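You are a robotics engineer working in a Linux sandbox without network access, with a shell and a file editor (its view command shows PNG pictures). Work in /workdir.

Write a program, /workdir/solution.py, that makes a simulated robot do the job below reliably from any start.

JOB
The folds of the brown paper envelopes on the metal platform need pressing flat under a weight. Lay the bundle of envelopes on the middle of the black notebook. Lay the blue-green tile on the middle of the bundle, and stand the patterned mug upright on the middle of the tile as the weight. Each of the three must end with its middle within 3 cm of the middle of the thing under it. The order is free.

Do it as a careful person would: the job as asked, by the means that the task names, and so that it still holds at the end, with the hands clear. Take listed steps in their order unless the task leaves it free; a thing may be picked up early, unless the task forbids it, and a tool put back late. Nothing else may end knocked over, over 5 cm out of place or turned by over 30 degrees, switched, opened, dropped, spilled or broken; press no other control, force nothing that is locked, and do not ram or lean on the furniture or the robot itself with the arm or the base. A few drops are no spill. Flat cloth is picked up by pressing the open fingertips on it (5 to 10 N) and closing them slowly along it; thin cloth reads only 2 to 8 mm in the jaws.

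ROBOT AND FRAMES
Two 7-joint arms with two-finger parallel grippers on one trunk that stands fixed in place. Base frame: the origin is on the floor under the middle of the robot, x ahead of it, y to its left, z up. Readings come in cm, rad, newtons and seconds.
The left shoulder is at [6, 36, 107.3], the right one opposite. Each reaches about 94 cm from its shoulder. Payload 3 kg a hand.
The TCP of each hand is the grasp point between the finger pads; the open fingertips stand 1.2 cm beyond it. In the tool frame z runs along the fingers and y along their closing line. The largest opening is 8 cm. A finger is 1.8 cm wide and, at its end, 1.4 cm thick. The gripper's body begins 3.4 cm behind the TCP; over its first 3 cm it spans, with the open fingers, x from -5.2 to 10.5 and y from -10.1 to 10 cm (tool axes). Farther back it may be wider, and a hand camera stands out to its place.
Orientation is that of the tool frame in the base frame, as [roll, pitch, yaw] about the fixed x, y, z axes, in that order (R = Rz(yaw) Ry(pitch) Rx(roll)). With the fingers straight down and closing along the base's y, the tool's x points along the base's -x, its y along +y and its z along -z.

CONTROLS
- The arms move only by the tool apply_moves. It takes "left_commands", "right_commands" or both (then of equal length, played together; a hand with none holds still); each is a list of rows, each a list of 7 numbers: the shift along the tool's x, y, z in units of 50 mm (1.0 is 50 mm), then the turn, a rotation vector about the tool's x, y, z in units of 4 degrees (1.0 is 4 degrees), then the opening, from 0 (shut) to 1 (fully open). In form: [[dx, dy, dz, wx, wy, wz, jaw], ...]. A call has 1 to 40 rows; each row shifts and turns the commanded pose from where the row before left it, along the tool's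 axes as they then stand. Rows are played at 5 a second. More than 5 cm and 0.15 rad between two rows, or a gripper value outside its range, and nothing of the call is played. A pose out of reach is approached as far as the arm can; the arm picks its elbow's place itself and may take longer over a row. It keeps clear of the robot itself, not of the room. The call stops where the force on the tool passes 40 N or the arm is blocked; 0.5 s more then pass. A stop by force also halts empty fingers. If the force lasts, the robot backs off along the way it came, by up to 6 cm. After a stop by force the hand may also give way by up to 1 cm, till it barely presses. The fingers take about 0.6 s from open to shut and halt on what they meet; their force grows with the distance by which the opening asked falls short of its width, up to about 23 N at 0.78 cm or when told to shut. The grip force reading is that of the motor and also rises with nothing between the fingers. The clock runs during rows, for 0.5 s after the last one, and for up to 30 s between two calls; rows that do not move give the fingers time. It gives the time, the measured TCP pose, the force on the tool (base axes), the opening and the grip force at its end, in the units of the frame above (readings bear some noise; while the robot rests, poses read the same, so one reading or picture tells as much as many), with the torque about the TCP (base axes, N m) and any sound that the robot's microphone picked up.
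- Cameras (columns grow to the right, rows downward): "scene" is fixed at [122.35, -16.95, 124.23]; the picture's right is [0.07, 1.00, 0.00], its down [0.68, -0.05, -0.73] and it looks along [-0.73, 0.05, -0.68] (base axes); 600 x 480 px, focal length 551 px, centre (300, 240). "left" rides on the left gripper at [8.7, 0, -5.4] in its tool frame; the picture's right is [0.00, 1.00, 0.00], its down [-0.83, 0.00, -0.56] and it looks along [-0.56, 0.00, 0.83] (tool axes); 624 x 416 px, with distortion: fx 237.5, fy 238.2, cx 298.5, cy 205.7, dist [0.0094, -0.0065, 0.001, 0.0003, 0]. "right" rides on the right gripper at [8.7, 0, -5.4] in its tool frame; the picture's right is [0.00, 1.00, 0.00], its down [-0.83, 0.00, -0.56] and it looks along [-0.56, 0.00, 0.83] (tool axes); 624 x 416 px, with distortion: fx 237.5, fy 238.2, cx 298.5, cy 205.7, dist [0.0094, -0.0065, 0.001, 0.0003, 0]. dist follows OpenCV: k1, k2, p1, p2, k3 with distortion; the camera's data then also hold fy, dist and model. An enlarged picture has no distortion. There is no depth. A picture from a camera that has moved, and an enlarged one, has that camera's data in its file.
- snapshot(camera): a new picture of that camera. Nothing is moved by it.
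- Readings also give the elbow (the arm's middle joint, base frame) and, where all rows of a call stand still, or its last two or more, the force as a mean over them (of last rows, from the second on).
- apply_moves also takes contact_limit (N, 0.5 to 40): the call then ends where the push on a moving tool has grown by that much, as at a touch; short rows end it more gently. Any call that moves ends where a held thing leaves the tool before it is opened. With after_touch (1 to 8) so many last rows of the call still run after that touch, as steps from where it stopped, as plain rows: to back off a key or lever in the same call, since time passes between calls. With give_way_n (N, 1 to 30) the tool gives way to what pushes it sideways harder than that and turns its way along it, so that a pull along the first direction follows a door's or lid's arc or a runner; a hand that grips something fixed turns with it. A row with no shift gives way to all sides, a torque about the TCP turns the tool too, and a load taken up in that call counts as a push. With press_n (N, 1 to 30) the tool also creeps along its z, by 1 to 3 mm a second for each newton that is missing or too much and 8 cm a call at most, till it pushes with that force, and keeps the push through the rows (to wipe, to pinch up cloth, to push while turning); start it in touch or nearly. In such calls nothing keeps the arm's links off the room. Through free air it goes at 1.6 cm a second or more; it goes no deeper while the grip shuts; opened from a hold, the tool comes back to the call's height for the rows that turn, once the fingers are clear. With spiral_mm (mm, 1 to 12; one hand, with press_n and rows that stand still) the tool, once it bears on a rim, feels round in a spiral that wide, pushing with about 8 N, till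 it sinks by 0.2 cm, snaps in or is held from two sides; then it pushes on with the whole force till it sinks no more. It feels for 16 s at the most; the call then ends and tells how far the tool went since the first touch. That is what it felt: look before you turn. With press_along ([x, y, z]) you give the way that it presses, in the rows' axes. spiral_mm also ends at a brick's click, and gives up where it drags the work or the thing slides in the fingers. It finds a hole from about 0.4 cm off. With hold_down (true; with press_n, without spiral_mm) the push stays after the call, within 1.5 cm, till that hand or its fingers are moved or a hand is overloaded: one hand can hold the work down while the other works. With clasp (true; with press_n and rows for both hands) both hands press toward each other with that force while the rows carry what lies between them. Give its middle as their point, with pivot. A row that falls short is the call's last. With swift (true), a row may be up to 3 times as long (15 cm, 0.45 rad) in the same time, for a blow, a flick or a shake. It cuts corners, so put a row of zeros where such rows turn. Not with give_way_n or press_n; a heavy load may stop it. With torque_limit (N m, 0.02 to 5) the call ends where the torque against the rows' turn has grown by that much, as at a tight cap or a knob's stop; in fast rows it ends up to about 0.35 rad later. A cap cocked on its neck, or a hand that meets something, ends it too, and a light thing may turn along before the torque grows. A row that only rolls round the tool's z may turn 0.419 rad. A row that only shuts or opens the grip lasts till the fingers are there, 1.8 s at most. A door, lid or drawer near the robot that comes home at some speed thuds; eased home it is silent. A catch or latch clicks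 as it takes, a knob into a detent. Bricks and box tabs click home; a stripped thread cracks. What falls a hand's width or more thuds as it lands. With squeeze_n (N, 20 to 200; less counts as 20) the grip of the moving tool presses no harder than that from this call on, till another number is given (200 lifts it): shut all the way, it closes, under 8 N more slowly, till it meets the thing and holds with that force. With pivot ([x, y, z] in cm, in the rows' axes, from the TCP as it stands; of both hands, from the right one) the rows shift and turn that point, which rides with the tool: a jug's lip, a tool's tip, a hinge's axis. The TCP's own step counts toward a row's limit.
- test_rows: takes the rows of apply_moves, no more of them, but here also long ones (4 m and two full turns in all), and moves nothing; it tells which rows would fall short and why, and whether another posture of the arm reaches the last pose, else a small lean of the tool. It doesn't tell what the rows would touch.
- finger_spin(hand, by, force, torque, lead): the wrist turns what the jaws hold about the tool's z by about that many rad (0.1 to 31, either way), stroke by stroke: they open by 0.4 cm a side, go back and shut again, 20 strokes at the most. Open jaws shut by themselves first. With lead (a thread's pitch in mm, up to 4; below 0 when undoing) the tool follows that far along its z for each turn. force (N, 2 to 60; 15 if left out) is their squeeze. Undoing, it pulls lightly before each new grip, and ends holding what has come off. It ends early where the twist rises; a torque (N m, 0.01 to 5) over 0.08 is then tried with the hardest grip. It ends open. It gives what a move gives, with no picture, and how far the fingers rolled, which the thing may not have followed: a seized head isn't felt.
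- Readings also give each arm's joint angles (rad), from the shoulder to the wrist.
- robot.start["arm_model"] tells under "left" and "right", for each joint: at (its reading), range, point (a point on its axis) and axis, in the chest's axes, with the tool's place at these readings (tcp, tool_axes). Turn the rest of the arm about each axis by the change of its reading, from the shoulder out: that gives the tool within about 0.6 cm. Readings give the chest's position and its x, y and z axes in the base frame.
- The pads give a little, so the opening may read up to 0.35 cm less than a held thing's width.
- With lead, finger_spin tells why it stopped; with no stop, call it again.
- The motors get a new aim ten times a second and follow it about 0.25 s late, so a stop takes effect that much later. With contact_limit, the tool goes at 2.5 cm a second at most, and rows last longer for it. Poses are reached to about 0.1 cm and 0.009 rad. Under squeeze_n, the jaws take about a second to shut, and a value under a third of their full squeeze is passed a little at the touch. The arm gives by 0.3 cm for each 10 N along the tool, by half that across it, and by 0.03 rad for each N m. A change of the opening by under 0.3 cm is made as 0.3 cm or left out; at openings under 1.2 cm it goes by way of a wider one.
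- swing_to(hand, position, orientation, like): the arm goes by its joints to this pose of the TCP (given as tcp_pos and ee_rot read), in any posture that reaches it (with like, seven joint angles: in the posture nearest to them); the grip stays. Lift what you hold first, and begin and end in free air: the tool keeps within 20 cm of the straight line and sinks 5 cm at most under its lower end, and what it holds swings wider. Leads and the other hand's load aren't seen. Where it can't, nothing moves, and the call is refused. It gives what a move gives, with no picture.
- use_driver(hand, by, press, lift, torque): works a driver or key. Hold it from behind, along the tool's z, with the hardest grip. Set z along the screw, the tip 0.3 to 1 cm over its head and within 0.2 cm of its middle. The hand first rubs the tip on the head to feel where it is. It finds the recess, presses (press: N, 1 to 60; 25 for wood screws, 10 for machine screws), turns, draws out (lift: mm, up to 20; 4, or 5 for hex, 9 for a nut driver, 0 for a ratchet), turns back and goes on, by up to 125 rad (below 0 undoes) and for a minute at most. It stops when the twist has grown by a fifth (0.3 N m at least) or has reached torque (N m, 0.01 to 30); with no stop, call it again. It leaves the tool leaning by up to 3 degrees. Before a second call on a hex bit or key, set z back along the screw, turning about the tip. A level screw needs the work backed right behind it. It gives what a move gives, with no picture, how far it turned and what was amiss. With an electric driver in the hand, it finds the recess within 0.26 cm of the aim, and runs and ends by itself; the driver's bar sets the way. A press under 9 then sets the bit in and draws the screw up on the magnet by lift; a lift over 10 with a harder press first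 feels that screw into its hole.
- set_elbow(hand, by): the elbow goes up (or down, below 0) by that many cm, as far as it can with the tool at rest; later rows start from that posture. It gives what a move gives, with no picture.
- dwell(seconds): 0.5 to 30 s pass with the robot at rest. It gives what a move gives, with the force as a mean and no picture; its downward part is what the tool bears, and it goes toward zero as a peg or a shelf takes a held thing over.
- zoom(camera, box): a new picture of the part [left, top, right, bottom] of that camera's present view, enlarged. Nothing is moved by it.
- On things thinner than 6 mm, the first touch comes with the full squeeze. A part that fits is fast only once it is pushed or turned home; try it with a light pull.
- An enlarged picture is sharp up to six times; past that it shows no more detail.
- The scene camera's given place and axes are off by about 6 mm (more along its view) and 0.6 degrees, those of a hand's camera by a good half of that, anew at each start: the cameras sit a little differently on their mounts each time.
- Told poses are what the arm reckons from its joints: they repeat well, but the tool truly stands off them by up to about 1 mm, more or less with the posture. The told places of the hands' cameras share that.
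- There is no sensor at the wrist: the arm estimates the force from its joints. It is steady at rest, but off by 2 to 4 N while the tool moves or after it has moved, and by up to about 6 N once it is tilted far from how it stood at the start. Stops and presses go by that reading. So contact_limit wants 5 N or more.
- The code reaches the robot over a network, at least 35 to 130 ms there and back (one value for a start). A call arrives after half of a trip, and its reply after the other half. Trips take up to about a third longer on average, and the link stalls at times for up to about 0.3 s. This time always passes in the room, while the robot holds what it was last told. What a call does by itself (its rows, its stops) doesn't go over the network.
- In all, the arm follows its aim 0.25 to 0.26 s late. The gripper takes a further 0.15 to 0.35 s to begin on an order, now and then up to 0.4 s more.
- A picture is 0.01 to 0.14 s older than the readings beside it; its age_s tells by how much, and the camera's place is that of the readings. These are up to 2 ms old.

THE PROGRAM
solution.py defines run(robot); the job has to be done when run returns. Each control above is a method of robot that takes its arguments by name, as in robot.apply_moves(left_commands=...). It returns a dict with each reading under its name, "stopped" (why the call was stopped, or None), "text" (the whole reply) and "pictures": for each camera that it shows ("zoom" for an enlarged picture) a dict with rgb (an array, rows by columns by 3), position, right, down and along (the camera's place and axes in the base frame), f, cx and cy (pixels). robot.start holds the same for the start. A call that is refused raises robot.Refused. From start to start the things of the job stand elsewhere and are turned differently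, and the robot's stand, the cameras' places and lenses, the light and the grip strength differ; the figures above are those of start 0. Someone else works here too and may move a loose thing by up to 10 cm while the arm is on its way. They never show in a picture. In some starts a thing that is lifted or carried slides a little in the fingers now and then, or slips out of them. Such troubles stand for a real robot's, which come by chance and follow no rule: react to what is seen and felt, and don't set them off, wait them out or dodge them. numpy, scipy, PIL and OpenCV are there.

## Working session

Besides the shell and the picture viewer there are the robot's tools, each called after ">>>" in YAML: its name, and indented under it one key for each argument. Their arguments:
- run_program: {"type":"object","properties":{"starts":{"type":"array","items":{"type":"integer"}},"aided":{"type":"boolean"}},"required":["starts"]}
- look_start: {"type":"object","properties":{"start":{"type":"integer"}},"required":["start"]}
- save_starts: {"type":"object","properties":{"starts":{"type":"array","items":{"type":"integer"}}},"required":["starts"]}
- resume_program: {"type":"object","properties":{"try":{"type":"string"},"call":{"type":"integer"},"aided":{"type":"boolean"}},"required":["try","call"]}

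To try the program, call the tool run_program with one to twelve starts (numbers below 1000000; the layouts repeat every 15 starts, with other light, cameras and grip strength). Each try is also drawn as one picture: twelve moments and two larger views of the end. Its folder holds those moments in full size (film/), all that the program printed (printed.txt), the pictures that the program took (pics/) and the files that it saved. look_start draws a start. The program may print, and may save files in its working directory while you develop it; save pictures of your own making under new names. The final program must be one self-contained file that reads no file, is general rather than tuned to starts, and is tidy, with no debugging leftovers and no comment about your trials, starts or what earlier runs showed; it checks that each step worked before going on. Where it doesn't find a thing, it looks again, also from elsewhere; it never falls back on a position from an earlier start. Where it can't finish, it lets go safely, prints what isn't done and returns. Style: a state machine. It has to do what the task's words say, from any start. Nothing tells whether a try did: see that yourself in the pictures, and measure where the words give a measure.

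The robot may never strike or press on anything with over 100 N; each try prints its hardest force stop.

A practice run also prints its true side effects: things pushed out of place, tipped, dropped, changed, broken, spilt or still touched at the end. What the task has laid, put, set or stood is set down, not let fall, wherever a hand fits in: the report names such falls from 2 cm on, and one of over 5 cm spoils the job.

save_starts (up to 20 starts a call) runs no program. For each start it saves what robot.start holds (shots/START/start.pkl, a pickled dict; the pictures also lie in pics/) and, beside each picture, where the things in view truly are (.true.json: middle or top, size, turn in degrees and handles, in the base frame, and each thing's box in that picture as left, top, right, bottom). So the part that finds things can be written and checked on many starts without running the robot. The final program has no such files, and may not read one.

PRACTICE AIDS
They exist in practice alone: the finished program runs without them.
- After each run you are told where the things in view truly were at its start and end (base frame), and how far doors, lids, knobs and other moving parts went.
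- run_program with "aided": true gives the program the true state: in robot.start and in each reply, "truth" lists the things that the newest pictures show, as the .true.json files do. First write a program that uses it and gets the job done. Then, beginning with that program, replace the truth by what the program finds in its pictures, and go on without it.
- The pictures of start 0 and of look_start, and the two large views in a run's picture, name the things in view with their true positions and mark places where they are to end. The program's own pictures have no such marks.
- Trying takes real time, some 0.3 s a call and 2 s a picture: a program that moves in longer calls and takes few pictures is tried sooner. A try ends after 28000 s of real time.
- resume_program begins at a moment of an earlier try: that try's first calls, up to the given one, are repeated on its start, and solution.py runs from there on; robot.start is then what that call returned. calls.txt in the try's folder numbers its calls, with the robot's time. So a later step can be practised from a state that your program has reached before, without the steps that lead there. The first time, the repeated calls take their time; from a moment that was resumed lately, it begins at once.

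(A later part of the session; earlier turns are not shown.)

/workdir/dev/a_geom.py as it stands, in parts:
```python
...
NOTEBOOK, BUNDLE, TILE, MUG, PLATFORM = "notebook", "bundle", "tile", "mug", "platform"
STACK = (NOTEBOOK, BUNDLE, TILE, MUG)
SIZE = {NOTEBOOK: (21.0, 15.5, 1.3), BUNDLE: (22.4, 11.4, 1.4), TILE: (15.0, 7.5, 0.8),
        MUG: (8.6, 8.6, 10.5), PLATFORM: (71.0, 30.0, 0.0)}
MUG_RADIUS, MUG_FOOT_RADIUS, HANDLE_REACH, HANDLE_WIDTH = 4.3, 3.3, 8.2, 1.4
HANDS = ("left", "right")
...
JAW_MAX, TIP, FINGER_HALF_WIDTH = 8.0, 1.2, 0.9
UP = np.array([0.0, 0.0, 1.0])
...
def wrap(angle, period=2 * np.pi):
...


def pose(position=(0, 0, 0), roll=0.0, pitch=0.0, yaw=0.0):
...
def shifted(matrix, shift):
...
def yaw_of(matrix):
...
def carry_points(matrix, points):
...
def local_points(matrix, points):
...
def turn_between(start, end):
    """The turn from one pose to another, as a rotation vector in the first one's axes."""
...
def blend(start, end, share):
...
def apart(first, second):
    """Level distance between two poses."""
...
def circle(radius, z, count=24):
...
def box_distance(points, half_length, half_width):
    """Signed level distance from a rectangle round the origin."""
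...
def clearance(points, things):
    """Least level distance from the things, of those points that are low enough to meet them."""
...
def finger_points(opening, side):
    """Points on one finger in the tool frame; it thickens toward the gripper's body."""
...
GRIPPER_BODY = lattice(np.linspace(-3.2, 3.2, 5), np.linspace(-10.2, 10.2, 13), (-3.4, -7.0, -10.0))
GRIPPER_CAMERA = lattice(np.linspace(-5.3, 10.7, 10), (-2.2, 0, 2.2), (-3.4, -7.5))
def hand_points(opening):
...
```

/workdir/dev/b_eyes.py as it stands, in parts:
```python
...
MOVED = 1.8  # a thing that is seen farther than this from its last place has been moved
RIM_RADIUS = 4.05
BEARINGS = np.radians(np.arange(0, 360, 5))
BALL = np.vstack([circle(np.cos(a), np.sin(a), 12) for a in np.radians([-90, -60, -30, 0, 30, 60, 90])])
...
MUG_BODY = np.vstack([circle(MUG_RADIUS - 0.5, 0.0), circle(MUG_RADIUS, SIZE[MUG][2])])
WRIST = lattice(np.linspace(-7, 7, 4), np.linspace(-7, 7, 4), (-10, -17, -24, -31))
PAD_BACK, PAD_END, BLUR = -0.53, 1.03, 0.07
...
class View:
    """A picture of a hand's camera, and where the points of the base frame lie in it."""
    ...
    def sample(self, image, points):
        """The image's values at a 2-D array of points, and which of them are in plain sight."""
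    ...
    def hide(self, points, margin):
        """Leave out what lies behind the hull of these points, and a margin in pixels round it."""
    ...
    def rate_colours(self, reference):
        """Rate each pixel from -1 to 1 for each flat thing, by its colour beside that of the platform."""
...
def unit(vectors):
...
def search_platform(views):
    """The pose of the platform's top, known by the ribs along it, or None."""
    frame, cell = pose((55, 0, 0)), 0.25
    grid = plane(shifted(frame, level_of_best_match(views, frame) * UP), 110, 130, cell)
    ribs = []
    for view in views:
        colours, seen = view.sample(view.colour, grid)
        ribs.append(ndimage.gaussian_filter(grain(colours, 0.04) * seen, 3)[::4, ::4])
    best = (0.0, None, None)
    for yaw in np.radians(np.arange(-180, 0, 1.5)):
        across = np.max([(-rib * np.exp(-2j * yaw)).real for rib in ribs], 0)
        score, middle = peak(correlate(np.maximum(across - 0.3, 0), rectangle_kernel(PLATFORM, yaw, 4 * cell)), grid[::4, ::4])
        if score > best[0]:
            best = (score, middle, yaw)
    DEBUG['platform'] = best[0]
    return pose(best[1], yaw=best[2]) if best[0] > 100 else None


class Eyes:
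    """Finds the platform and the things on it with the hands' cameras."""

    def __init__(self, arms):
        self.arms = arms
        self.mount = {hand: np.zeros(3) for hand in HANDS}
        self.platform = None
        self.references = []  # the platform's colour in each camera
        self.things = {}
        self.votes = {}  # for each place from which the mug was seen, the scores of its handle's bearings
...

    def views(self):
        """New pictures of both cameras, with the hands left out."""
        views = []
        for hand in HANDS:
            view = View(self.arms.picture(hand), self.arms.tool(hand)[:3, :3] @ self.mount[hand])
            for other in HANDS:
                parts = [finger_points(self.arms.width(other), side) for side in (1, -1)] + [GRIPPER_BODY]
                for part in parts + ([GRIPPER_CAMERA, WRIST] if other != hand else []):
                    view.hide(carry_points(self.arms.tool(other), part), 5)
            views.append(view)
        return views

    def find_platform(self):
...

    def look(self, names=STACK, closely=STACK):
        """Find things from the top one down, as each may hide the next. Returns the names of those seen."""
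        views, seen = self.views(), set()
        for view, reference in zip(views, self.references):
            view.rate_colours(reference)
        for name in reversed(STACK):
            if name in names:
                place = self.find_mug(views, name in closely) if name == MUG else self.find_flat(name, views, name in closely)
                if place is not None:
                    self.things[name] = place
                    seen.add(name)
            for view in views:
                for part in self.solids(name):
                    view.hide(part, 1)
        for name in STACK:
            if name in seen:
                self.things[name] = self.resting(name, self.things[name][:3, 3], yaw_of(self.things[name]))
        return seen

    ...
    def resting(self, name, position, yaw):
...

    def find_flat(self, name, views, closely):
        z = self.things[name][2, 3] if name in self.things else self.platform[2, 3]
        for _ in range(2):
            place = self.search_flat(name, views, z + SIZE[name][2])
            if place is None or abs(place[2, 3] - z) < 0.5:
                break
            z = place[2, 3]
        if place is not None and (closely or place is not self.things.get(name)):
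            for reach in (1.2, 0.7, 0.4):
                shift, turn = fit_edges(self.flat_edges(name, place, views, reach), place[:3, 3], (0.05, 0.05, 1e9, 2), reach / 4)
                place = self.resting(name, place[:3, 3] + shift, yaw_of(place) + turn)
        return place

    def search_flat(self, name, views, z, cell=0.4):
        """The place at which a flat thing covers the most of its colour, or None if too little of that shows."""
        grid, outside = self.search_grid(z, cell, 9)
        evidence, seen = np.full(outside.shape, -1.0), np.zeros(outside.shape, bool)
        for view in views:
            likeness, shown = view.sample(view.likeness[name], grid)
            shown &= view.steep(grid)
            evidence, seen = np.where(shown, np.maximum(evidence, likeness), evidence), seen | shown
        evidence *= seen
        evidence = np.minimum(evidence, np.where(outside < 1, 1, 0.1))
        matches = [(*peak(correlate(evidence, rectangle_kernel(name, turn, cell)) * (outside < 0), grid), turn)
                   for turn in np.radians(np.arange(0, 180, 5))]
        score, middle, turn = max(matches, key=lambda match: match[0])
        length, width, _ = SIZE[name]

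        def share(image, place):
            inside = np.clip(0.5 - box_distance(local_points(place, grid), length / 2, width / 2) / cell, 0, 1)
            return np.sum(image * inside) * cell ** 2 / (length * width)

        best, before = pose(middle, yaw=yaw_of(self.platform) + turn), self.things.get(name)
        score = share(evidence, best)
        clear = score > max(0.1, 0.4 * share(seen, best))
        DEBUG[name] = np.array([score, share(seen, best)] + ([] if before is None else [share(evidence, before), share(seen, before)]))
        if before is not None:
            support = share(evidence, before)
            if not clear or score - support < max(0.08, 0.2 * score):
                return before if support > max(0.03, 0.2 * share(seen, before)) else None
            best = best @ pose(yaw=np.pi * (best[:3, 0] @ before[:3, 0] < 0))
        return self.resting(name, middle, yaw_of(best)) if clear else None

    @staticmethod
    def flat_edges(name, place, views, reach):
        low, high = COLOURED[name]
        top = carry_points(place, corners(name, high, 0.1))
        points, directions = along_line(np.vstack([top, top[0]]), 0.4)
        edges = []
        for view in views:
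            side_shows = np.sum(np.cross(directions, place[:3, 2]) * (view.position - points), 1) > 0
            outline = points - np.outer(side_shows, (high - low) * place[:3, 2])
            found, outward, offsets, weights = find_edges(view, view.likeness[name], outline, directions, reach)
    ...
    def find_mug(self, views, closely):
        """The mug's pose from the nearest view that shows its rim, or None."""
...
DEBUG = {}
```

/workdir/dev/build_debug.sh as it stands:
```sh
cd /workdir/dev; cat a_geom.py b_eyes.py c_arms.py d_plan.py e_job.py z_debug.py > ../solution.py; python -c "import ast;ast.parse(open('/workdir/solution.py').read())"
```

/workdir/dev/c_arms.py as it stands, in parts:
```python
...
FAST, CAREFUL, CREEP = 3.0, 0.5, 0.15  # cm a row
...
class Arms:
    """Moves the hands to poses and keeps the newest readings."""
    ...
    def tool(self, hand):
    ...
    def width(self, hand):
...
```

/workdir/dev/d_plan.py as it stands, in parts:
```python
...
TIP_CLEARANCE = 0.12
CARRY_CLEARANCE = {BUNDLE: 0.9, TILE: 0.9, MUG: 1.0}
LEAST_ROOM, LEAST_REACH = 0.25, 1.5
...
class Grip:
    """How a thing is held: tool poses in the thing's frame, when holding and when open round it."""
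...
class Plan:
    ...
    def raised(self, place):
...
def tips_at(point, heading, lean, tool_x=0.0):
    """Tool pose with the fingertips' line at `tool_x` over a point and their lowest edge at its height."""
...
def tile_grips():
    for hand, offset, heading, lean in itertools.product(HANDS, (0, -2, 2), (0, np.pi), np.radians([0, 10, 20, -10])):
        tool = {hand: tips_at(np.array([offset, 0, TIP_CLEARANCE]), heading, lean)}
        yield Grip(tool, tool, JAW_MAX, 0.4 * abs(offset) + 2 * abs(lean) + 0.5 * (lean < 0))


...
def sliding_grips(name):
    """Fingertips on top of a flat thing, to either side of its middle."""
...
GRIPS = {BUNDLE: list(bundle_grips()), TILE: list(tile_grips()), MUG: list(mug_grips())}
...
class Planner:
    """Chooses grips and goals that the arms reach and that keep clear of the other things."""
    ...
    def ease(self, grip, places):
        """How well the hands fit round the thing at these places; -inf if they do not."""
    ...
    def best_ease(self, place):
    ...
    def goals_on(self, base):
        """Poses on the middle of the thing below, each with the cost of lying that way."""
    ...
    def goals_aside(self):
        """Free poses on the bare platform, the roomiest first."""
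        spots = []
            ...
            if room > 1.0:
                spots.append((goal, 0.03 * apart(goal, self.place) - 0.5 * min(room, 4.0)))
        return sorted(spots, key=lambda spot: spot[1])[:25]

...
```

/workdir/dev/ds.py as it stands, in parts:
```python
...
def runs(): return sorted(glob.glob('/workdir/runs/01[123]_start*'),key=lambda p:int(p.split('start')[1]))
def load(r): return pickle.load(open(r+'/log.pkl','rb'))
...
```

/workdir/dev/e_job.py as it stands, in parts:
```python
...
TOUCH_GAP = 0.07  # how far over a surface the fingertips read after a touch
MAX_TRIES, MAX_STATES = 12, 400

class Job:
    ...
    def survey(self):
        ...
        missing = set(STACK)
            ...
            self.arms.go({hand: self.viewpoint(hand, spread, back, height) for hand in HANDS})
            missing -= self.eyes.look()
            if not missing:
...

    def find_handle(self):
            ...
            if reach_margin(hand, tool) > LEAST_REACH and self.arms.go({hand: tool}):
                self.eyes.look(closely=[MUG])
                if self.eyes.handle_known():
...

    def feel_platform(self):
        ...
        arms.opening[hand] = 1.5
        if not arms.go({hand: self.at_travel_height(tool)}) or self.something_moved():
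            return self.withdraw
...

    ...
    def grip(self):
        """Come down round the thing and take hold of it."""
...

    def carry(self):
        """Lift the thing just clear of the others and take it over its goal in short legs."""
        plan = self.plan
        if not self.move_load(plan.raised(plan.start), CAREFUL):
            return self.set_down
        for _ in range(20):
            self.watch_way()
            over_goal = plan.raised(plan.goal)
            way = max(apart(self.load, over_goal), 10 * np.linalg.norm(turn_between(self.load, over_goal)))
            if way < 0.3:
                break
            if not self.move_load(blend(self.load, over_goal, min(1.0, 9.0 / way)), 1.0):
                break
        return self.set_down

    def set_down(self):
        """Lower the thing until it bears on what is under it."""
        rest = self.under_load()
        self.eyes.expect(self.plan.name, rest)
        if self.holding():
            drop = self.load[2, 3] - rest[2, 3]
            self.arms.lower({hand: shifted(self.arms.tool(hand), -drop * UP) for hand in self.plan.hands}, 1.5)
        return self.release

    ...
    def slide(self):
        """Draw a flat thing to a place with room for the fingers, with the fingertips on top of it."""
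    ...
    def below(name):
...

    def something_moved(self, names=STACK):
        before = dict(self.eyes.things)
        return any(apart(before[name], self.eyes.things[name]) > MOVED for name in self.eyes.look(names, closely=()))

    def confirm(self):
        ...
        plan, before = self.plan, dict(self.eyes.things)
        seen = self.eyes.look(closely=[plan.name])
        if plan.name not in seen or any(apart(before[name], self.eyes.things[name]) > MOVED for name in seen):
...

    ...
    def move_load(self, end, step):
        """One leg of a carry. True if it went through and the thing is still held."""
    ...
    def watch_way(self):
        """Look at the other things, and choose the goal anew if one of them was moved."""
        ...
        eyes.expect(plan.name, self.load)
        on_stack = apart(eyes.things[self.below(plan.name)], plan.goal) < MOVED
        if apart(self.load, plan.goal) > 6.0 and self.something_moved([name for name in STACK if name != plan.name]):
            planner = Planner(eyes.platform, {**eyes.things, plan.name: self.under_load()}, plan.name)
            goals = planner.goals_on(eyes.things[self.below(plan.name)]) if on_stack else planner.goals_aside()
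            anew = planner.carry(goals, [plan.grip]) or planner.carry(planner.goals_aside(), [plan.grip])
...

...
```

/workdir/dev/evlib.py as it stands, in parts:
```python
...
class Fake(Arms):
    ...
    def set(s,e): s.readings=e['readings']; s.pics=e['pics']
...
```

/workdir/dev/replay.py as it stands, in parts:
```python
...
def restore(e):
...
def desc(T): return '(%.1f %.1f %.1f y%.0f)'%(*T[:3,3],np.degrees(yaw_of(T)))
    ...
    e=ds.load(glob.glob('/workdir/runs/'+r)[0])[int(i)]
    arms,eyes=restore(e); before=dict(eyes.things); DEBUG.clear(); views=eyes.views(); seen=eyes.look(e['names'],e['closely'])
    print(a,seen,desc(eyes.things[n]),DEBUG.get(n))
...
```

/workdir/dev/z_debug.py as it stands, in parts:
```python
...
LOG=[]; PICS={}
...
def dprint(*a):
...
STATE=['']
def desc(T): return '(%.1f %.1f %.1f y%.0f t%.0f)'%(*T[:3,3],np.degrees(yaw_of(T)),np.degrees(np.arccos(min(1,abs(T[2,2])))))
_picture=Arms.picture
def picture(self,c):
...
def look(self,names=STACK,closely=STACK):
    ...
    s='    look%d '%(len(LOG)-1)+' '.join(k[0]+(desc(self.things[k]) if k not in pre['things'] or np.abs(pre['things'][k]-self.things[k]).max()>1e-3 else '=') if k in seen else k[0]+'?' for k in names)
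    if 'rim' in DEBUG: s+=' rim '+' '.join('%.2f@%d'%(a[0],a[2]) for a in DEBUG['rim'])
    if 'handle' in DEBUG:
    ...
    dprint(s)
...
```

View /workdir/tmp/m1.png

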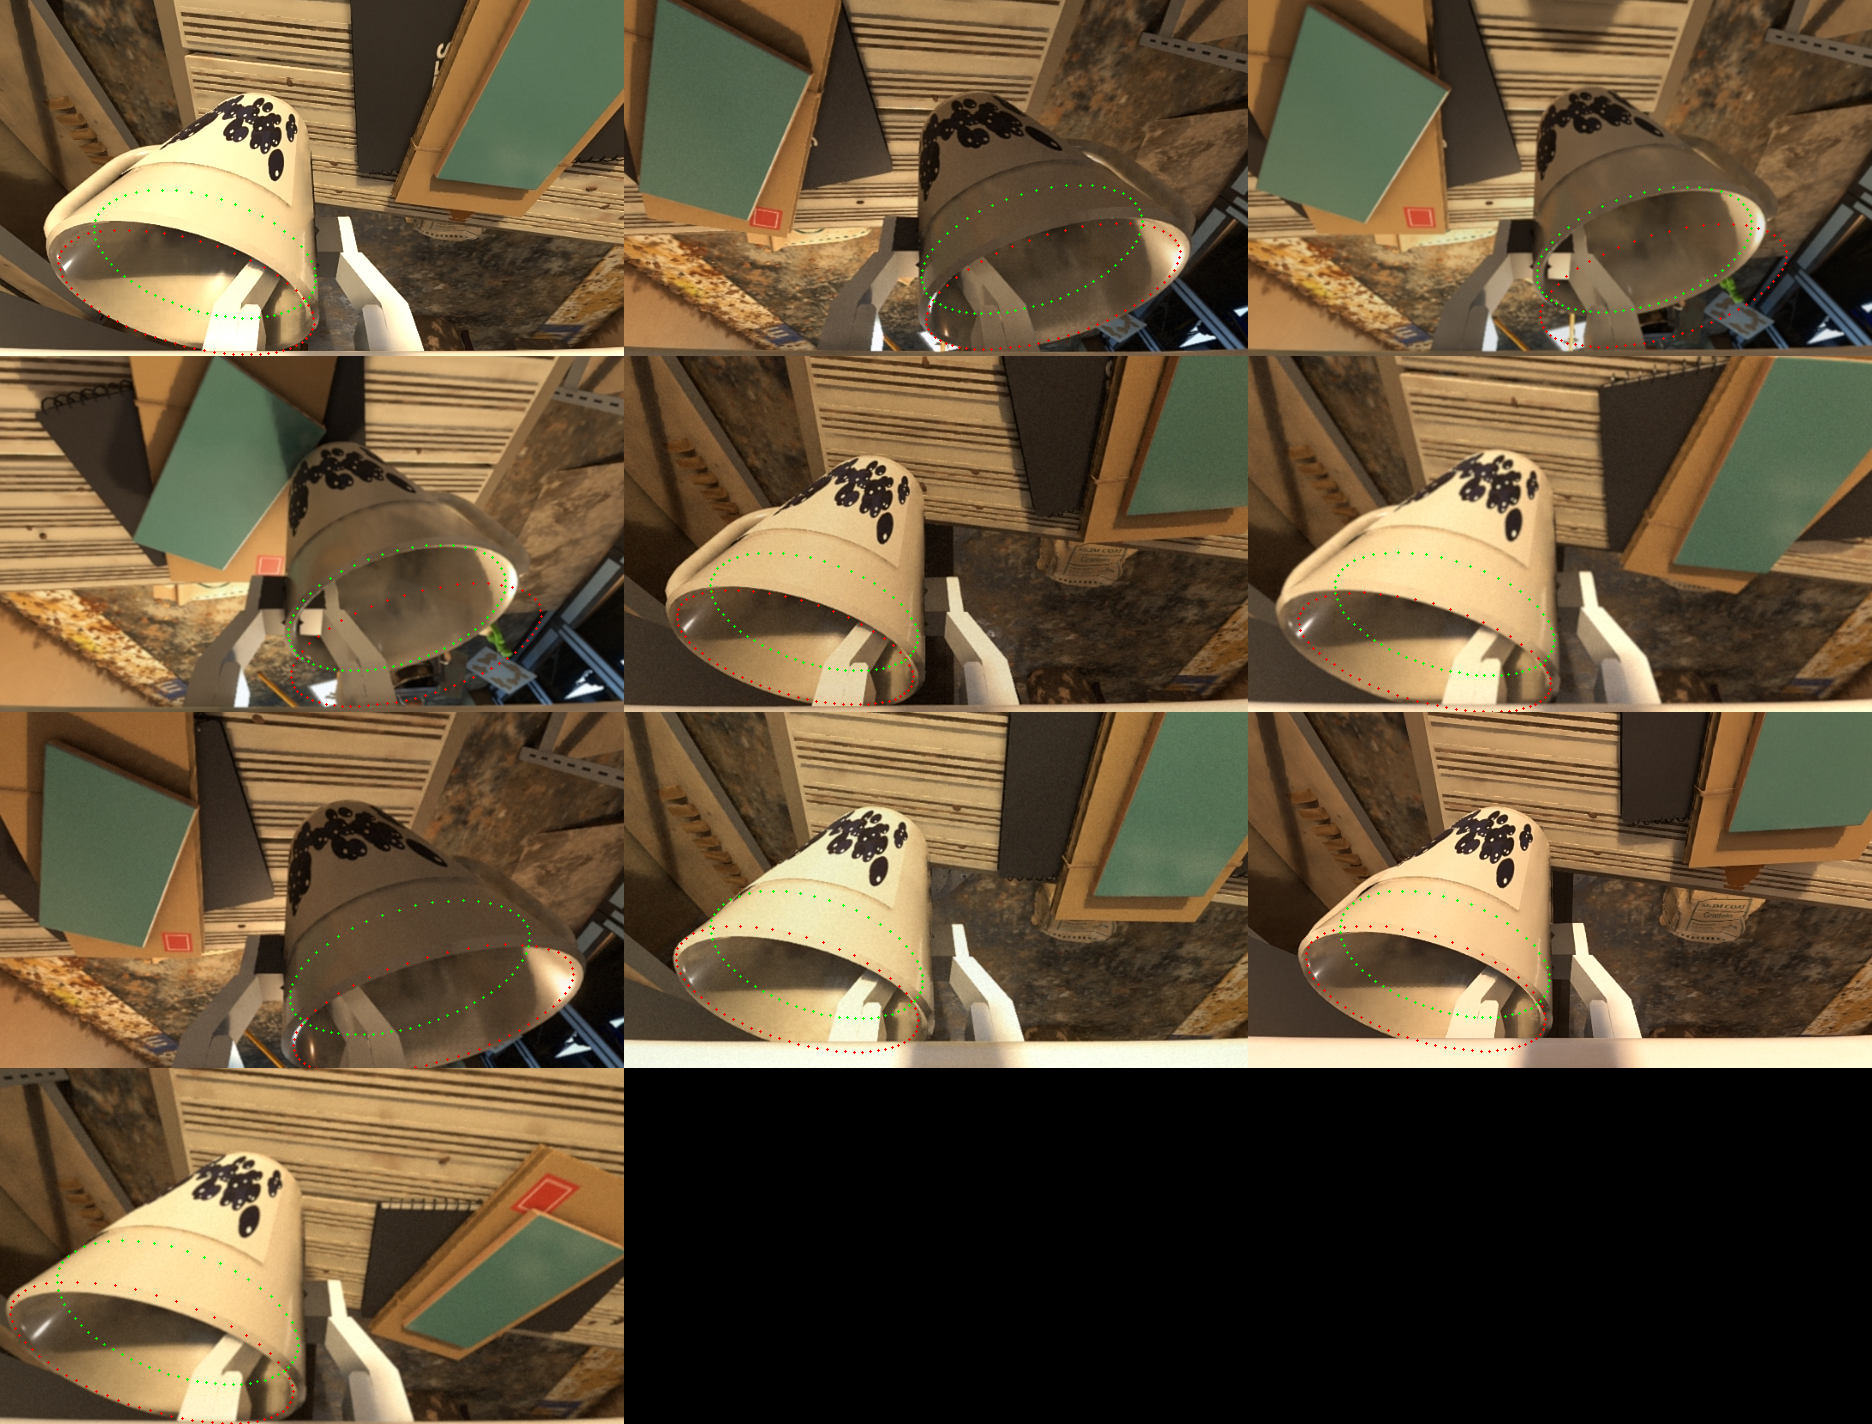

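```bash
cd /workdir/dev; export OMP_NUM_THREADS=1 OPENBLAS_NUM_THREADS=1
python - <<'E'
s=open('b_eyes.py').read()
a=s.index("        def share(image, place):"); b=s.index("    @staticmethod\n    def flat_edges")
s=s[:a]+'''        def cover(place):
            """The share of the thing's area that each cell of the grid has, if the thing lies there."""
            inside = np.clip(0.5 - box_distance(local_points(place, grid), length / 2, width / 2) / cell, 0, 1)
            return inside * cell ** 2 / (length * width)

        best, before = pose(middle, yaw=yaw_of(self.platform) + turn), self.things.get(name)
        new = cover(best)
        clear = np.sum(evidence * new) > max(0.1, 0.4 * np.sum(seen * new))
        if before is not None:
            # A thing that was moved shows where it was not before, and no longer where it was.
            old = cover(before)
            gained, left = np.sum(evidence * np.maximum(new - old, 0)), np.sum(evidence * np.maximum(old - new, 0))
            DEBUG[name] = np.array([np.sum(evidence * new), np.sum(seen * new), np.sum(evidence * old), np.sum(seen * old), gained, left, apart(best, before)])
            if not clear or gained - max(left, 5 * left) < 0.05:
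                return before if np.sum(evidence * old) > max(0.03, 0.2 * np.sum(seen * old)) else None
            best = best @ pose(yaw=np.pi * (best[:3, 0] @ before[:3, 0] < 0))
        return self.resting(name, middle, yaw_of(best)) if clear else None

'''+s[b:]
s=s.replace("score, middle, turn = max(matches","_, middle, turn = max(matches")
s=s.replace('''WRIST = lattice''','''MUG_WALL = np.array([circle(np.interp(z, (0, SIZE[MUG][2]), (MUG_FOOT_RADIUS + 0.2, MUG_RADIUS)), z, 180)
                     for z in np.arange(2.0, SIZE[MUG][2] + 0.6, 0.08)])
WRIST = lattice''')
s=s.replace('''    def views(self):
        """New pictures of both cameras, with the hands left out."""
        views = []
        for hand in HANDS:
            view = View(self.arms.picture(hand), self.arms.tool(hand)[:3, :3] @ self.mount[hand])
            for other in HANDS:
                parts = [finger_points(self.arms.width(other), side) for side in (1, -1)] + [GRIPPER_BODY]
                for part in parts + ([GRIPPER_CAMERA, WRIST] if other != hand else []):
                    view.hide(carry_points(self.arms.tool(other), part), 5)
            views.append(view)
        return views
''','''    def view(self, hand):
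        """A new picture of a hand's camera, with both hands left out."""
        view = View(self.arms.picture(hand), self.arms.tool(hand)[:3, :3] @ self.mount[hand])
        for other in HANDS:
            parts = [finger_points(self.arms.width(other), side) for side in (1, -1)] + [GRIPPER_BODY]
            for part in parts + ([GRIPPER_CAMERA, WRIST] if other != hand else []):
                view.hide(carry_points(self.arms.tool(other), part), 5)
        return view

    def views(self):
        return [self.view(hand) for hand in HANDS]
''')
s=s.replace('''class Eyes:
''','''def wall_marks(view, place):
    """The level edges on the side of the mug that faces the camera, unrolled and scaled to a length of one."""
    wall = carry_points(place, MUG_WALL)
    facing = np.sum(unit(MUG_WALL[..., :2]) * unit(local_points(place, view.position)[:2] - MUG_WALL[..., :2]), -1) > 0.45
    colours, seen = view.sample(view.colour, wall)
    marks = np.tanh(np.gradient(cv2.GaussianBlur(colours[..., 1], (0, 0), 1.5), axis=0) / 0.04) * seen * facing
    return marks / (np.linalg.norm(marks) + 1e-6)


def mug_sag(view, place, marks):
    """How far the mug hangs below this place, by the marks that it showed when it was gripped."""
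    sags = np.arange(-0.3, 3.0, 0.1)
    matches = np.array([np.sum(wall_marks(view, shifted(place, -sag * UP)) * marks) for sag in sags])
    DEBUG['sag'] = (sags[matches.argmax()], matches.max(), matches[np.abs(sags - sags[matches.argmax()]) > 0.45].max())
    return sags[matches.argmax()] if matches.max() > 0.25 else 0.0


class Eyes:
''')
open('b_eyes.py','w').write(s)
E
cat > slip1.py <<'E'
exec(open('/workdir/dev/replay.py').read().split("if __name__")[0])
for r in sorted(glob.glob('/workdir/runs/01[67]_start*')):
    L=ds.load(r); ref=None
    for i,e in enumerate(L):
        if e['state']=='carry' and MUG not in e['names']:
            arms,eyes=restore(e); T=eyes.things[MUG]
            h=min(HANDS,key=lambda h:apart(arms.tool(h),T)); v=eyes.view(h)
            if ref is None: ref=wall_marks(v,T)
            t0=time.time(); mug_sag(v,T,ref); print(r[-7:],i,np.array(DEBUG['sag']),'%.2f'%(time.time()-t0))
E
python slip1.py | head -40; grep -B1 'left the tool' ../runs/*/trace.txt | cut -c1-150
```

```text
_start0 29 [0.   1.   0.01] 0.08
_start0 30 [0.2  0.93 0.02] 0.08
_start1 35 [0.   1.   0.06] 0.08
_start1 36 [-0.1   0.95  0.01] 0.08
start17 24 [0.   1.   0.11] 0.08
start17 25 [0.1  0.94 0.11] 0.08
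start17 31 [ 0.3   0.09 -0.02] 0.08
start17 32 [0.4  0.06 0.02] 0.08
start18 24 [0. 1. 0.] 0.08
start18 25 [0.9  0.91 0.04] 0.08
start19 24 [0.   1.   0.04] 0.09
start19 25 [0.1  0.91 0.02] 0.08
start20 35 [0.   1.   0.09] 0.08
start20 36 [-0.1   0.97  0.01] 0.08
start21 28 [0.   1.   0.06] 0.08
start21 29 [0.   0.96 0.01] 0.08
start22 24 [0.   1.   0.01] 0.08
start22 25 [ 0.1   0.95 -0.02] 0.08
start23 35 [0.   1.   0.01] 0.08
start23 36 [0.   0.95 0.03] 0.08
../runs/012_start7/trace.txt-        true [([66.9, -20.2, 60.8], 0)]
../runs/012_start7/trace.txt:      r [61.66, -12.93, 61.77] F[-0.2, 0.8, 0.6] w6.29  stopped in row 10 (right hand): the held thing left the tool 
--
../runs/012_start7/trace.txt-        true [([61.9, -13.3, 60.9], 0)]
../runs/012_start7/trace.txt:      r [59.46, -9.86, 61.78] F[1.0, -0.9, 1.0] w6.29  stopped in row 5 (right hand): the held thing left the tool 
--
../runs/013_start10/trace.txt-        true [([53.8, 4.1, 60.5], 0)]
../runs/013_start10/trace.txt:      r [51.69, 7.93, 61.8] F[0.1, 0.1, 0.1] w6.24  stopped in row 5 (right hand): the held thing left the tool 
--
../runs/013_start9/trace.txt-        true [([64.2, -16.5, 60.6], 0)]
../runs/013_start9/trace.txt:      r [58.24, -9.79, 61.64] F[0.3, -0.1, -0.3] w6.28  stopped in row 9 (right hand): the held thing left the tool 
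--
../runs/013_start9/trace.txt-[grip] t=119 cpu=0.0 -> carry
../runs/013_start9/trace.txt:      r [58.69, -10.33, 60.22] F[1.0, 0.1, 0.2] w6.28  stopped in row 5 (right hand): the held thing left the tool 
--
../runs/013_start9/trace.txt-        true [([58.7, -10.3, 60.9], 0)]
../runs/013_start9/trace.txt:      r [53.52, -4.74, 61.7] F[-1.0, 0.7, 0.4] w6.28  stopped in row 8 (right hand): the held thing left the tool 
--
../runs/017_start20/trace.txt-    look16 n= b= m= rim 0.86@44 0.00@72
../runs/017_start20/trace.txt:      r [66.15, -14.47, 61.69] F[-0.3, -0.2, 0.4] w6.30  stopped in row 10 (right hand): the held thing left the tool 
--
../runs/017_start20/trace.txt-[grip] t=194 cpu=0.0 -> carry
../runs/017_start20/trace.txt:      r [37.79, 17.95, 69.75] F[-0.7, -2.3, 0.3] w0.00  stopped in row 9 (right hand): the held thing left the tool 
--
../runs/017_start23/trace.txt-    look15 n? b= m= rim 0.87@40 0.00@76
../runs/017_start23/trace.txt:      r [68.41, -19.51, 61.69] F[-0.4, 0.2, -0.7] w6.30  stopped in row 7 (right hand): the held thing left the tool 
--
../runs/017_start23/trace.txt-    look21 n? b= m= rim 0.85@40 0.00@71
../runs/017_start23/trace.txt:      r [65.94, -17.49, 61.44] F[0.2, -0.6, -1.2] w6.28  stopped in row 7 (right hand): the held thing left the tool 
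```

```bash
cd /workdir/dev; export OMP_NUM_THREADS=1 OPENBLAS_NUM_THREADS=1
cat > ev5.py <<'E'
# redo the logged looks of unaided runs with the present code, chained from each logged prior
exec(open('/workdir/dev/replay.py').read().split("if __name__")[0])
from multiprocessing import Pool
def one(r):
    out=[]
    for i,e in enumerate(ds.load(r)):
        arms,eyes=restore(e); DEBUG.clear(); pre=dict(eyes.things)
        seen=eyes.look([n for n in e['names'] if n!=MUG],e['closely'])
        for n in STACK[:3]:
            if n in seen and n in pre:
                a,b=apart(pre[n],eyes.things[n]),apart(pre[n],e['things'][n])
                if (max(a,b)>1.0 and (abs(a-b)>0.5 or e['state']!='survey')) or (DEBUG[n][6]>1.5 and a<1): out.append('%s %d %s %s now %.1f logged %.1f %s'%(r[-11:],i,e['state'],n,a,b,DEBUG[n]))
    return out
if __name__=='__main__':
    with Pool(2) as p: print('\n'.join(sum(p.map(one,sorted(sum((glob.glob('/workdir/runs/'+a) for a in sys.argv[1:]),[])),1),[])))
E
python ev5.py '01[67]_start*' > ../tmp/ev5.txt; wc -l ../tmp/ev5.txt; awk '$6>1 || $8>1' ../tmp/ev5.txt | head -50; echo; awk '$6<=1 && $8<=1' ../tmp/ev5.txt | tr -d '[]' | awk '{l=$14; m=$13-(l>0?5*l:l); print m,$0}' | sort -gr | head -12
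```

```text
171 ../tmp/ev5.txt
/016_start0 17 approach notebook now 4.4 logged 0.0 [ 0.12  0.15  0.03  0.2   0.02 -0.07  4.41]
/016_start0 18 approach notebook now 4.4 logged 0.0 [ 0.13  0.15  0.04  0.2   0.02 -0.07  4.41]
/016_start0 19 approach notebook now 4.4 logged 0.0 [ 0.13  0.14  0.03  0.2   0.02 -0.07  4.41]
/016_start0 20 carry notebook now 4.4 logged 0.0 [ 0.13  0.15  0.03  0.2   0.02 -0.07  4.41]
/016_start0 21 carry notebook now 4.4 logged 0.0 [ 0.12  0.15  0.03  0.2   0.02 -0.07  4.41]
/016_start0 22 carry notebook now 4.4 logged 0.0 [ 0.13  0.15  0.07  0.2   0.02 -0.03  4.41]
/016_start1 6 approach bundle now 2.3 logged 0.1 [0.93 1.   0.8  0.97 0.14 0.02 1.82]
/016_start1 7 approach bundle now 2.5 logged 0.1 [0.93 1.   0.8  0.97 0.14 0.02 1.88]
/016_start1 14 carry notebook now 0.0 logged 2.8 [0.23 0.25 0.21 0.23 0.02 0.   1.2 ]
/016_start1 19 approach bundle now 1.2 logged 1.1 [0.26 0.37 0.24 0.33 0.04 0.02 1.75]
017_start19 5 approach notebook now 3.6 logged 0.0 [ 0.42  0.57  0.37  0.45  0.05 -0.01  2.82]
017_start19 12 approach bundle now 1.3 logged 0.0 [0.9  0.94 0.76 0.95 0.14 0.   1.95]
017_start19 13 approach bundle now 1.2 logged 0.0 [0.9  0.93 0.77 0.95 0.13 0.01 1.76]
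017_start19 14 approach bundle now 1.3 logged 0.0 [0.89 0.93 0.76 0.95 0.13 0.   1.76]
017_start19 15 carry bundle now 1.2 logged 0.0 [0.9  0.93 0.77 0.95 0.13 0.   1.76]
017_start19 16 carry bundle now 1.3 logged 0.0 [0.89 0.93 0.77 0.95 0.13 0.01 1.76]
017_start19 25 carry bundle now 0.0 logged 2.3 [0.39 0.52 0.25 0.43 0.17 0.03 2.57]
017_start21 5 approach notebook now 4.1 logged 0.0 [ 0.62  0.83  0.55  0.61  0.06 -0.    3.7 ]
017_start21 6 approach bundle now 6.9 logged 6.9 [0.36 0.57 0.18 0.4  0.2  0.01 6.11]
017_start21 9 approach notebook now 4.1 logged 0.0 [0.39 0.51 0.33 0.37 0.06 0.   4.27]
017_start21 16 approach notebook now 4.5 logged 0.0 [ 0.11  0.16  0.05  0.24 -0.   -0.05  4.37]
017_start21 17 approach notebook now 4.4 logged 0.0 [ 0.12  0.17  0.07  0.25 -0.   -0.05  4.37]
017_start21 19 carry notebook now 4.1 logged 0.0 [ 0.1   0.16  0.05  0.25 -0.   -0.06  3.84]
017_start24 9 carry notebook now 7.6 logged 0.0 [ 0.3   0.32  0.22  0.26  0.07 -0.01  7.63]
017_start24 27 approach bundle now 0.0 logged 4.0 [0.35 0.41 0.25 0.34 0.22 0.13 4.44]
017_start24 28 survey bundle now 0.1 logged 4.0 [0.42 0.49 0.33 0.5  0.18 0.09 4.56]
017_start24 29 approach bundle now 0.0 logged 5.5 [0.34 0.41 0.24 0.33 0.24 0.15 4.81]
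017_start24 31 approach bundle now 5.7 logged 5.7 [0.45 0.49 0.3  0.55 0.16 0.01 5.01]
017_start24 33 approach bundle now 0.0 logged 5.3 [0.36 0.41 0.26 0.35 0.25 0.15 4.83]
017_start24 35 approach bundle now 5.3 logged 5.3 [0.46 0.5  0.29 0.54 0.18 0.02 4.67]
017_start24 37 approach bundle now 0.0 logged 4.8 [0.35 0.42 0.25 0.34 0.26 0.15 4.85]
017_start24 38 survey bundle now 0.4 logged 4.8 [0.42 0.48 0.33 0.51 0.2  0.11 5.4 ]
017_start24 39 approach bundle now 0.0 logged 5.1 [0.36 0.43 0.26 0.34 0.26 0.16 4.8 ]
017_start24 41 approach bundle now 5.3 logged 5.3 [0.45 0.5  0.29 0.54 0.18 0.01 4.63]
017_start24 43 approach bundle now 0.0 logged 5.4 [0.35 0.41 0.25 0.34 0.25 0.14 4.82]
017_start24 45 approach bundle now 5.5 logged 5.5 [0.45 0.5  0.29 0.55 0.17 0.   4.84]
017_start24 47 approach bundle now 0.0 logged 5.4 [0.35 0.41 0.25 0.34 0.25 0.15 4.89]
017_start24 49 approach bundle now 5.4 logged 5.4 [0.45 0.5  0.3  0.55 0.16 0.01 4.79]
017_start24 51 approach bundle now 0.0 logged 4.5 [0.35 0.41 0.25 0.34 0.23 0.13 4.47]
017_start24 52 survey bundle now 0.4 logged 4.5 [0.43 0.48 0.33 0.51 0.2  0.11 5.06]
017_start24 53 approach bundle now 0.0 logged 3.8 [0.35 0.4  0.25 0.34 0.22 0.12 4.38]
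017_start24 54 survey bundle now 0.3 logged 3.8 [0.41 0.48 0.31 0.49 0.15 0.06 3.91]
017_start24 55 approach bundle now 0.0 logged 5.3 [0.35 0.42 0.25 0.34 0.24 0.15 4.78]
017_start24 57 approach bundle now 5.5 logged 5.5 [0.45 0.5  0.29 0.55 0.18 0.02 4.82]
017_start24 59 approach bundle now 0.0 logged 5.3 [0.35 0.42 0.25 0.34 0.24 0.15 4.82]
017_start24 61 approach bundle now 5.4 logged 5.4 [0.45 0.49 0.29 0.54 0.17 0.   4.74]
017_start24 63 approach bundle now 0.0 logged 5.6 [0.34 0.42 0.25 0.34 0.25 0.16 4.87]
017_start24 64 survey bundle now 0.3 logged 5.5 [0.42 0.48 0.33 0.54 0.21 0.12 6.1 ]

0.17 /016_start0 21 carry bundle now 0.9 logged 0.0  0.85  0.93  0.67  0.95  0.11 -0.06  1.85
0.16 /016_start0 20 carry bundle now 0.9 logged 0.0  0.84  0.92  0.68  0.94  0.11 -0.05  1.85
0.16 /016_start0 19 approach bundle now 1.0 logged 0.0  0.83  0.9   0.68  0.94  0.12 -0.04  2.23
0.16 /016_start0 18 approach bundle now 0.9 logged 0.0  0.83  0.93  0.68  0.95  0.11 -0.05  1.85
0.16 /016_start0 17 approach bundle now 0.8 logged 0.0  0.85  0.92  0.68  0.94  0.11 -0.05  1.85
0.15 /016_start0 22 carry bundle now 0.9 logged 0.0  0.84  0.93  0.69  0.95  0.11 -0.04  1.85
0.06 /016_start1 29 carry bundle now 0.0 logged 0.0 0.68 0.77 0.58 0.67 0.11 0.01 2.1 
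0.06 /016_start0 23 carry bundle now 0.5 logged 0.0 0.85 0.93 0.74 0.95 0.11 0.01 1.85
0.05 017_start21 18 approach notebook now 0.0 logged 0.0  0.12  0.16  0.07  0.25 -0.   -0.05  3.84
0.05 /016_start0 16 approach bundle now 0.7 logged 0.0 0.85 0.91 0.75 0.94 0.1  0.01 1.85
0.04 017_start23 36 carry notebook now 0.0 logged 0.0  0.23  0.3   0.19  0.26  0.03 -0.01  2.08
0.04 017_start23 29 carry notebook now 0.0 logged 0.0  0.08  0.38  0.04  0.13  0.04 -0.    9.12
```

```bash
cd /workdir/dev; export OMP_NUM_THREADS=1 OPENBLAS_NUM_THREADS=1
python - <<'E'
s=open('b_eyes.py').read()
s=s.replace('''RIM_RADIUS = 4.05
''','''NEAR_SLACK, FAR_SLACK = 2.5, 5.0  # how far a flat thing's colour can mislead from low down, and from afar
RIM_RADIUS = 4.05
''')
a=s.index("    def look(self"); b=s.index("            for view in views:\n                for part in self.solids")
s=s[:a]+'''    def look(self, closely=(), roughly=(), slack=0.0):
        """Measure some things closely and check that others have stayed. Returns the names of those seen.

        They are taken from the top one down, as each may hide the next.
        """
        views, seen = self.views(), set()
        for view, reference in zip(views, self.references):
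            view.rate_colours(reference)
        for name in reversed(STACK):
            if name in (*closely, *roughly):
                close = name in closely
                place = self.find_mug(views, close) if name == MUG else self.find_flat(name, views, close, slack)
                if place is not None:
                    self.things[name] = place
                    seen.add(name)
'''+s[b:]
s=s.replace("def find_flat(self, name, views, closely):","def find_flat(self, name, views, closely, slack):")
s=s.replace("place = self.search_flat(name, views, z + SIZE[name][2])","place = self.search_flat(name, views, z + SIZE[name][2], slack if closely else FAR_SLACK)")
s=s.replace("def search_flat(self, name, views, z, cell=0.4):","def search_flat(self, name, views, z, slack, cell=0.4):")
s=s.replace("if not clear or gained - max(left, 5 * left) < 0.05:","if not clear or gained - max(left, 5 * left) < 0.05 or apart(best, before) < slack:")
open('b_eyes.py','w').write(s)

s=open('e_job.py').read()
s=s.replace("missing -= self.eyes.look()","missing -= self.eyes.look(STACK)")
s=s.replace("self.eyes.look(closely=[MUG])","self.eyes.look([MUG])")
s=s.replace("or self.something_moved():","or self.something_moved([MUG]):")
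s=s.replace("def something_moved(self, names=STACK):","def something_moved(self, names):").replace("self.eyes.look(names, closely=())","self.eyes.look(roughly=names)")
s=s.replace("seen = self.eyes.look(closely=[plan.name])","seen = self.eyes.look([plan.name], [MUG], NEAR_SLACK)")
s=s.replace('''        on_stack = apart(eyes.things[self.below(plan.name)], plan.goal) < MOVED
        if apart(self.load, plan.goal) > 6.0 and self.something_moved([name for name in STACK if name != plan.name]):
''','''        below = self.below(plan.name)
        on_stack = apart(eyes.things[below], plan.goal) < MOVED
        if apart(self.load, plan.goal) > 4.0 and self.something_moved({below, MUG} - {plan.name}):
''').replace("planner.goals_on(eyes.things[self.below(plan.name)]) if on_stack","planner.goals_on(eyes.things[below]) if on_stack")
a=s.index("    def carry(self):"); b=s.index("    def set_down(self):")
s=s[:a]+'''    def carry(self):
        """Lift the thing just clear of the others and take it over its goal in short legs."""
        plan = self.plan
        marks = wall_marks(self.eyes.view(plan.hands[0]), self.load) if plan.name == MUG else None
        for _ in range(MAX_LEGS):
            over_goal = plan.raised(plan.goal)
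            way = max(apart(self.load, over_goal), 10 * np.linalg.norm(turn_between(self.load, over_goal)))
            if self.load[2, 3] < plan.carry_z - 0.1:
                went = self.move_load(plan.raised(self.load), CAREFUL)
            elif way > 0.3:
                went = self.move_load(blend(self.load, over_goal, 1 / np.ceil(way / LEG[plan.name])), 1.0)
            else:
                break
            if not went:
                break
            if plan.name == MUG:
                sag = mug_sag(self.eyes.view(plan.hands[0]), self.load, marks)
                self.load = shifted(self.load, -sag * (sag > 0.25) * UP)
            self.watch_way()
        return self.set_down

'''+s[b:]
s=s.replace("MAX_TRIES, MAX_STATES = 12, 400","LEG = {BUNDLE: 7.0, TILE: 10.0, MUG: 6.0}\nMAX_LEGS, MAX_TRIES, MAX_STATES = 30, 12, 400")
open('e_job.py','w').write(s)
s=open('d_plan.py').read()
s=s.replace("MUG: 1.0}","MUG: 1.4}")
open('d_plan.py','w').write(s)

s=open('z_debug.py').read()
a=s.index("_picture=Arms"); b=s.index("    if 'rim' in DEBUG")
s=s[:a]+'''TRUTH={}
TRUE_NAME = {'notebook':NOTEBOOK, 'bundle of envelopes':BUNDLE, 'glazed tile':TILE, 'patterned mug':MUG}
def picture(self,c):
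    r=self.robot.snapshot(camera=c); PICS[c]=r['pictures'][c]
    tr=r.get('truth',[])
    for t in (tr['things'] if isinstance(tr,dict) else tr):
        if t['name'] in TRUE_NAME: TRUTH[TRUE_NAME[t['name']]]=t
    return PICS[c]
Arms.picture=picture
def err(k,T):
    if k not in TRUTH: return ''
    t=TRUTH[k]; c=carry_points(T,(1.95*(k==MUG),0,SIZE[k][2]/2)); d=c-t['centre']
    dy=np.degrees(wrap(yaw_of(T)-np.radians(t['yaw'])+(np.pi/2 if k==NOTEBOOK else 0),2*np.pi if k==MUG else np.pi))
    dt=np.degrees(np.arccos(min(1,T[2,2])))-t['tilt']
    return '{OFF %.1f %.1f %.1f y%.0f t%.0f}'%(*d,dy,dt) if np.linalg.norm(d)>0.7 or abs(dy)>(12 if k==MUG else 4) or abs(dt)>4 else ''
_sag=mug_sag
def mug_sag(*a):
    r=_sag(*a); dprint('    sag',np.array(DEBUG['sag']),err(MUG,shifted(a[1],-r*UP))); return r
_look=Eyes.look
def look(self,closely=(),roughly=(),slack=0.0):
    names=[k for k in STACK if k in (*closely,*roughly)]
    pre=dict(things=dict(self.things),votes=dict(self.votes),platform=self.platform,mount=dict(self.mount),references=self.references)
    DEBUG.clear(); TRUTH.clear(); seen=_look(self,closely,roughly,slack)
    LOG.append(dict(pics=dict(PICS),names=names,closely=closely,roughly=roughly,slack=slack,truth=dict(TRUTH),pre=pre,things=dict(self.things),state=STATE[0],readings={k:v for k,v in self.arms.readings.items() if k not in('pictures','truth')}))
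    s='    look%d '%(len(LOG)-1)+' '.join((k[0]+(desc(self.things[k]) if k not in pre['things'] or np.abs(pre['things'][k]-self.things[k]).max()>1e-3 else '=') if k in seen else k[0]+'?')+(err(k,self.things[k]) if k in self.things else '') for k in names)
'''+s[b:]
open('z_debug.py','w').write(s)
s=open('replay.py').read()
s=s.replace("seen=eyes.look(e['names'],e['closely'])","seen=eyes.look(e['closely'],e.get('roughly',e['names']),e.get('slack',0))")
open('replay.py','w').write(s)
E
cat > plan0.py <<'E'
exec(open('/workdir/dev/replay.py').read().split("if __name__")[0]+open('/workdir/dev/d_plan.py').read())
L=ds.load('/workdir/runs/017_start17')
for i in (33,43):
    e=L[i]; th=e['things']; P=Planner(e['pre']['platform'],th,TILE)
    print({k:desc(v) for k,v in th.items()}, P.best_ease(P.place), P.slide())
    print(sorted([round(clearance(carry_points(P.place@list(g.around.values())[0],hand_points(8)),P.others),2) for g in GRIPS[TILE]])[-5:])
    for g in sliding_grips(TILE): print(P.ease(g,[P.place]),end=' ')
E
python plan0.py
```

```text
{'mug': '(59.1 -11.7 56.8 y120)', 'tile': '(54.4 -2.0 58.9 y21)', 'bundle': '(50.0 5.3 58.1 y26)', 'notebook': '(50.1 4.6 56.8 y-45)'} -inf None
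[-4.03, -4.03, -4.03, -3.26, -3.26]
-inf -inf -inf -inf -inf -inf -inf -inf -inf -inf -inf -inf -inf -inf -inf -inf {'mug': '(61.4 -15.4 56.8 y115)', 'tile': '(54.4 -2.2 58.8 y20)', 'bundle': '(49.9 5.3 58.1 y26)', 'notebook': '(50.1 4.6 56.8 y-45)'} -inf None
[-1.38, -1.38, -1.38, -0.47, -0.47]
-inf -inf -inf 3.353880087041121 -inf -inf -inf -inf -inf -inf -inf -inf -inf -inf -inf -inf 
```

```bash
cd /workdir/dev; export OMP_NUM_THREADS=1 OPENBLAS_NUM_THREADS=1
python - <<'E'
s=open('d_plan.py').read()
s=s.replace('''    for hand, offset, heading, lean in itertools.product(HANDS, (0, -2, 2), (0, np.pi), np.radians([0, 10, 20, -10])):
        tool = {hand: tips_at(np.array([offset, 0, TIP_CLEARANCE]), heading, lean)}
        yield Grip(tool, tool, JAW_MAX, 0.4 * abs(offset) + 2 * abs(lean) + 0.5 * (lean < 0))
''','''    """Across the width; a shallow grip serves where the tile leans on something."""
    for hand, offset, rise, heading, lean in itertools.product(
            HANDS, (0, -2, 2, -3.5, 3.5), (0, 0.22), (0, np.pi), np.radians([0, 10, 20, -10])):
        tool = {hand: tips_at(np.array([offset, 0, TIP_CLEARANCE + rise]), heading, lean)}
        yield Grip(tool, tool, JAW_MAX, 0.4 * abs(offset) + 15 * rise + 2 * abs(lean) + 0.5 * (lean < 0))
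''')
s=s.replace("0.03 * apart(goal, self.place) - 0.5 * min(room, 4.0)","0.03 * apart(goal, self.place) - 0.4 * min(room, 12.0)")
open('d_plan.py','w').write(s)
E
cat > plan1.py <<'E'
exec(open('/workdir/dev/replay.py').read().split("if __name__")[0]+open('/workdir/dev/d_plan.py').read())
from multiprocessing import Pool
import os
if not os.path.exists('/workdir/tmp/lay.pkl'):
    pickle.dump([(ds.load(r)[1]['platform'],ds.load(r)[1]['things']) for r in ds.runs()],open('/workdir/tmp/lay.pkl','wb'))
LAY=pickle.load(open('/workdir/tmp/lay.pkl','rb'))
name=sys.argv[1]
def step(pl,th,name):
    below=STACK[STACK.index(name)-1]
    P=Planner(pl,th,name); p=P.carry(P.goals_on(th[below]))
    if p: return 'carry' + ('-shallow' if p.grip.cost>3 else ''),p
    if P.best_ease(P.place)==-np.inf:
        p=P.slide()
        if p: return 'slide',p
    return 'NONE',None
def one(s):
    rng=np.random.default_rng(s); pl,th0=LAY[s]; out=[]
    th=dict(th0)
    if name==TILE:
        P=Planner(pl,th,BUNDLE); x,y=th[NOTEBOOK][:2,3]; th[BUNDLE]=P.resting(x,y,np.radians(rng.uniform(15,45)))
    g=th[NOTEBOOK][:2,3]; u=unit(th[name][:2,3]-g)
    for d in np.arange(3,20,2.0):
        t=dict(th); x,y=g+(d+rng.uniform(-1,1))*u+rng.normal(0,1.5,2)
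        t[name]=Planner(pl,th,name).resting(x,y,np.radians(rng.uniform(10,50))); tilt=np.degrees(np.arccos(min(1,t[name][2,2])))
        t0=time.time(); k,p=step(pl,t,name)
        if k=='slide': t[name]=p.goal; k+='>'+step(pl,t,name)[0]
        out.append((s,d,round(tilt),k,time.time()-t0))
    return out
if __name__=='__main__':
    with Pool(2) as p: out=sum(p.map(one,range(15),1),[])
    import collections
    for d in np.arange(3,20,2.0): print(d,collections.Counter((o[3],'tilted' if o[2]>1 else '') for o in out if o[1]==d).most_common())
    print([o[:4] for o in out if 'NONE' in o[3]],max(o[4] for o in out))
E
python plan1.py tile; python plan1.py bundle
```

```text
3.0 [(('carry', ''), 14), (('carry', 'tilted'), 1)]
5.0 [(('carry', ''), 10), (('carry', 'tilted'), 5)]
7.0 [(('carry', 'tilted'), 11), (('carry', ''), 3), (('slide>carry', 'tilted'), 1)]
9.0 [(('carry', 'tilted'), 13), (('carry', ''), 2)]
11.0 [(('carry', 'tilted'), 14), (('slide>carry', ''), 1)]
13.0 [(('carry', 'tilted'), 13), (('carry', ''), 2)]
15.0 [(('carry', ''), 7), (('carry', 'tilted'), 6), (('slide>carry', ''), 2)]
17.0 [(('carry', ''), 11), (('carry', 'tilted'), 2), (('slide>carry', ''), 2)]
19.0 [(('carry', ''), 14), (('carry', 'tilted'), 1)]
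[] 2.948314905166626
3.0 [(('carry', ''), 15)]
5.0 [(('carry', ''), 15)]
7.0 [(('carry', ''), 14), (('carry', 'tilted'), 1)]
9.0 [(('carry', ''), 8), (('carry', 'tilted'), 7)]
11.0 [(('carry', 'tilted'), 10), (('carry', ''), 5)]
13.0 [(('carry', 'tilted'), 15)]
15.0 [(('carry', 'tilted'), 9), (('slide>carry', ''), 3), (('carry', ''), 3)]
17.0 [(('carry', 'tilted'), 10), (('carry', ''), 4), (('slide>carry', ''), 1)]
19.0 [(('carry', ''), 10), (('slide>carry', ''), 2), (('slide>carry', 'tilted'), 2), (('carry', 'tilted'), 1)]
[] 0.23929429054260254
```

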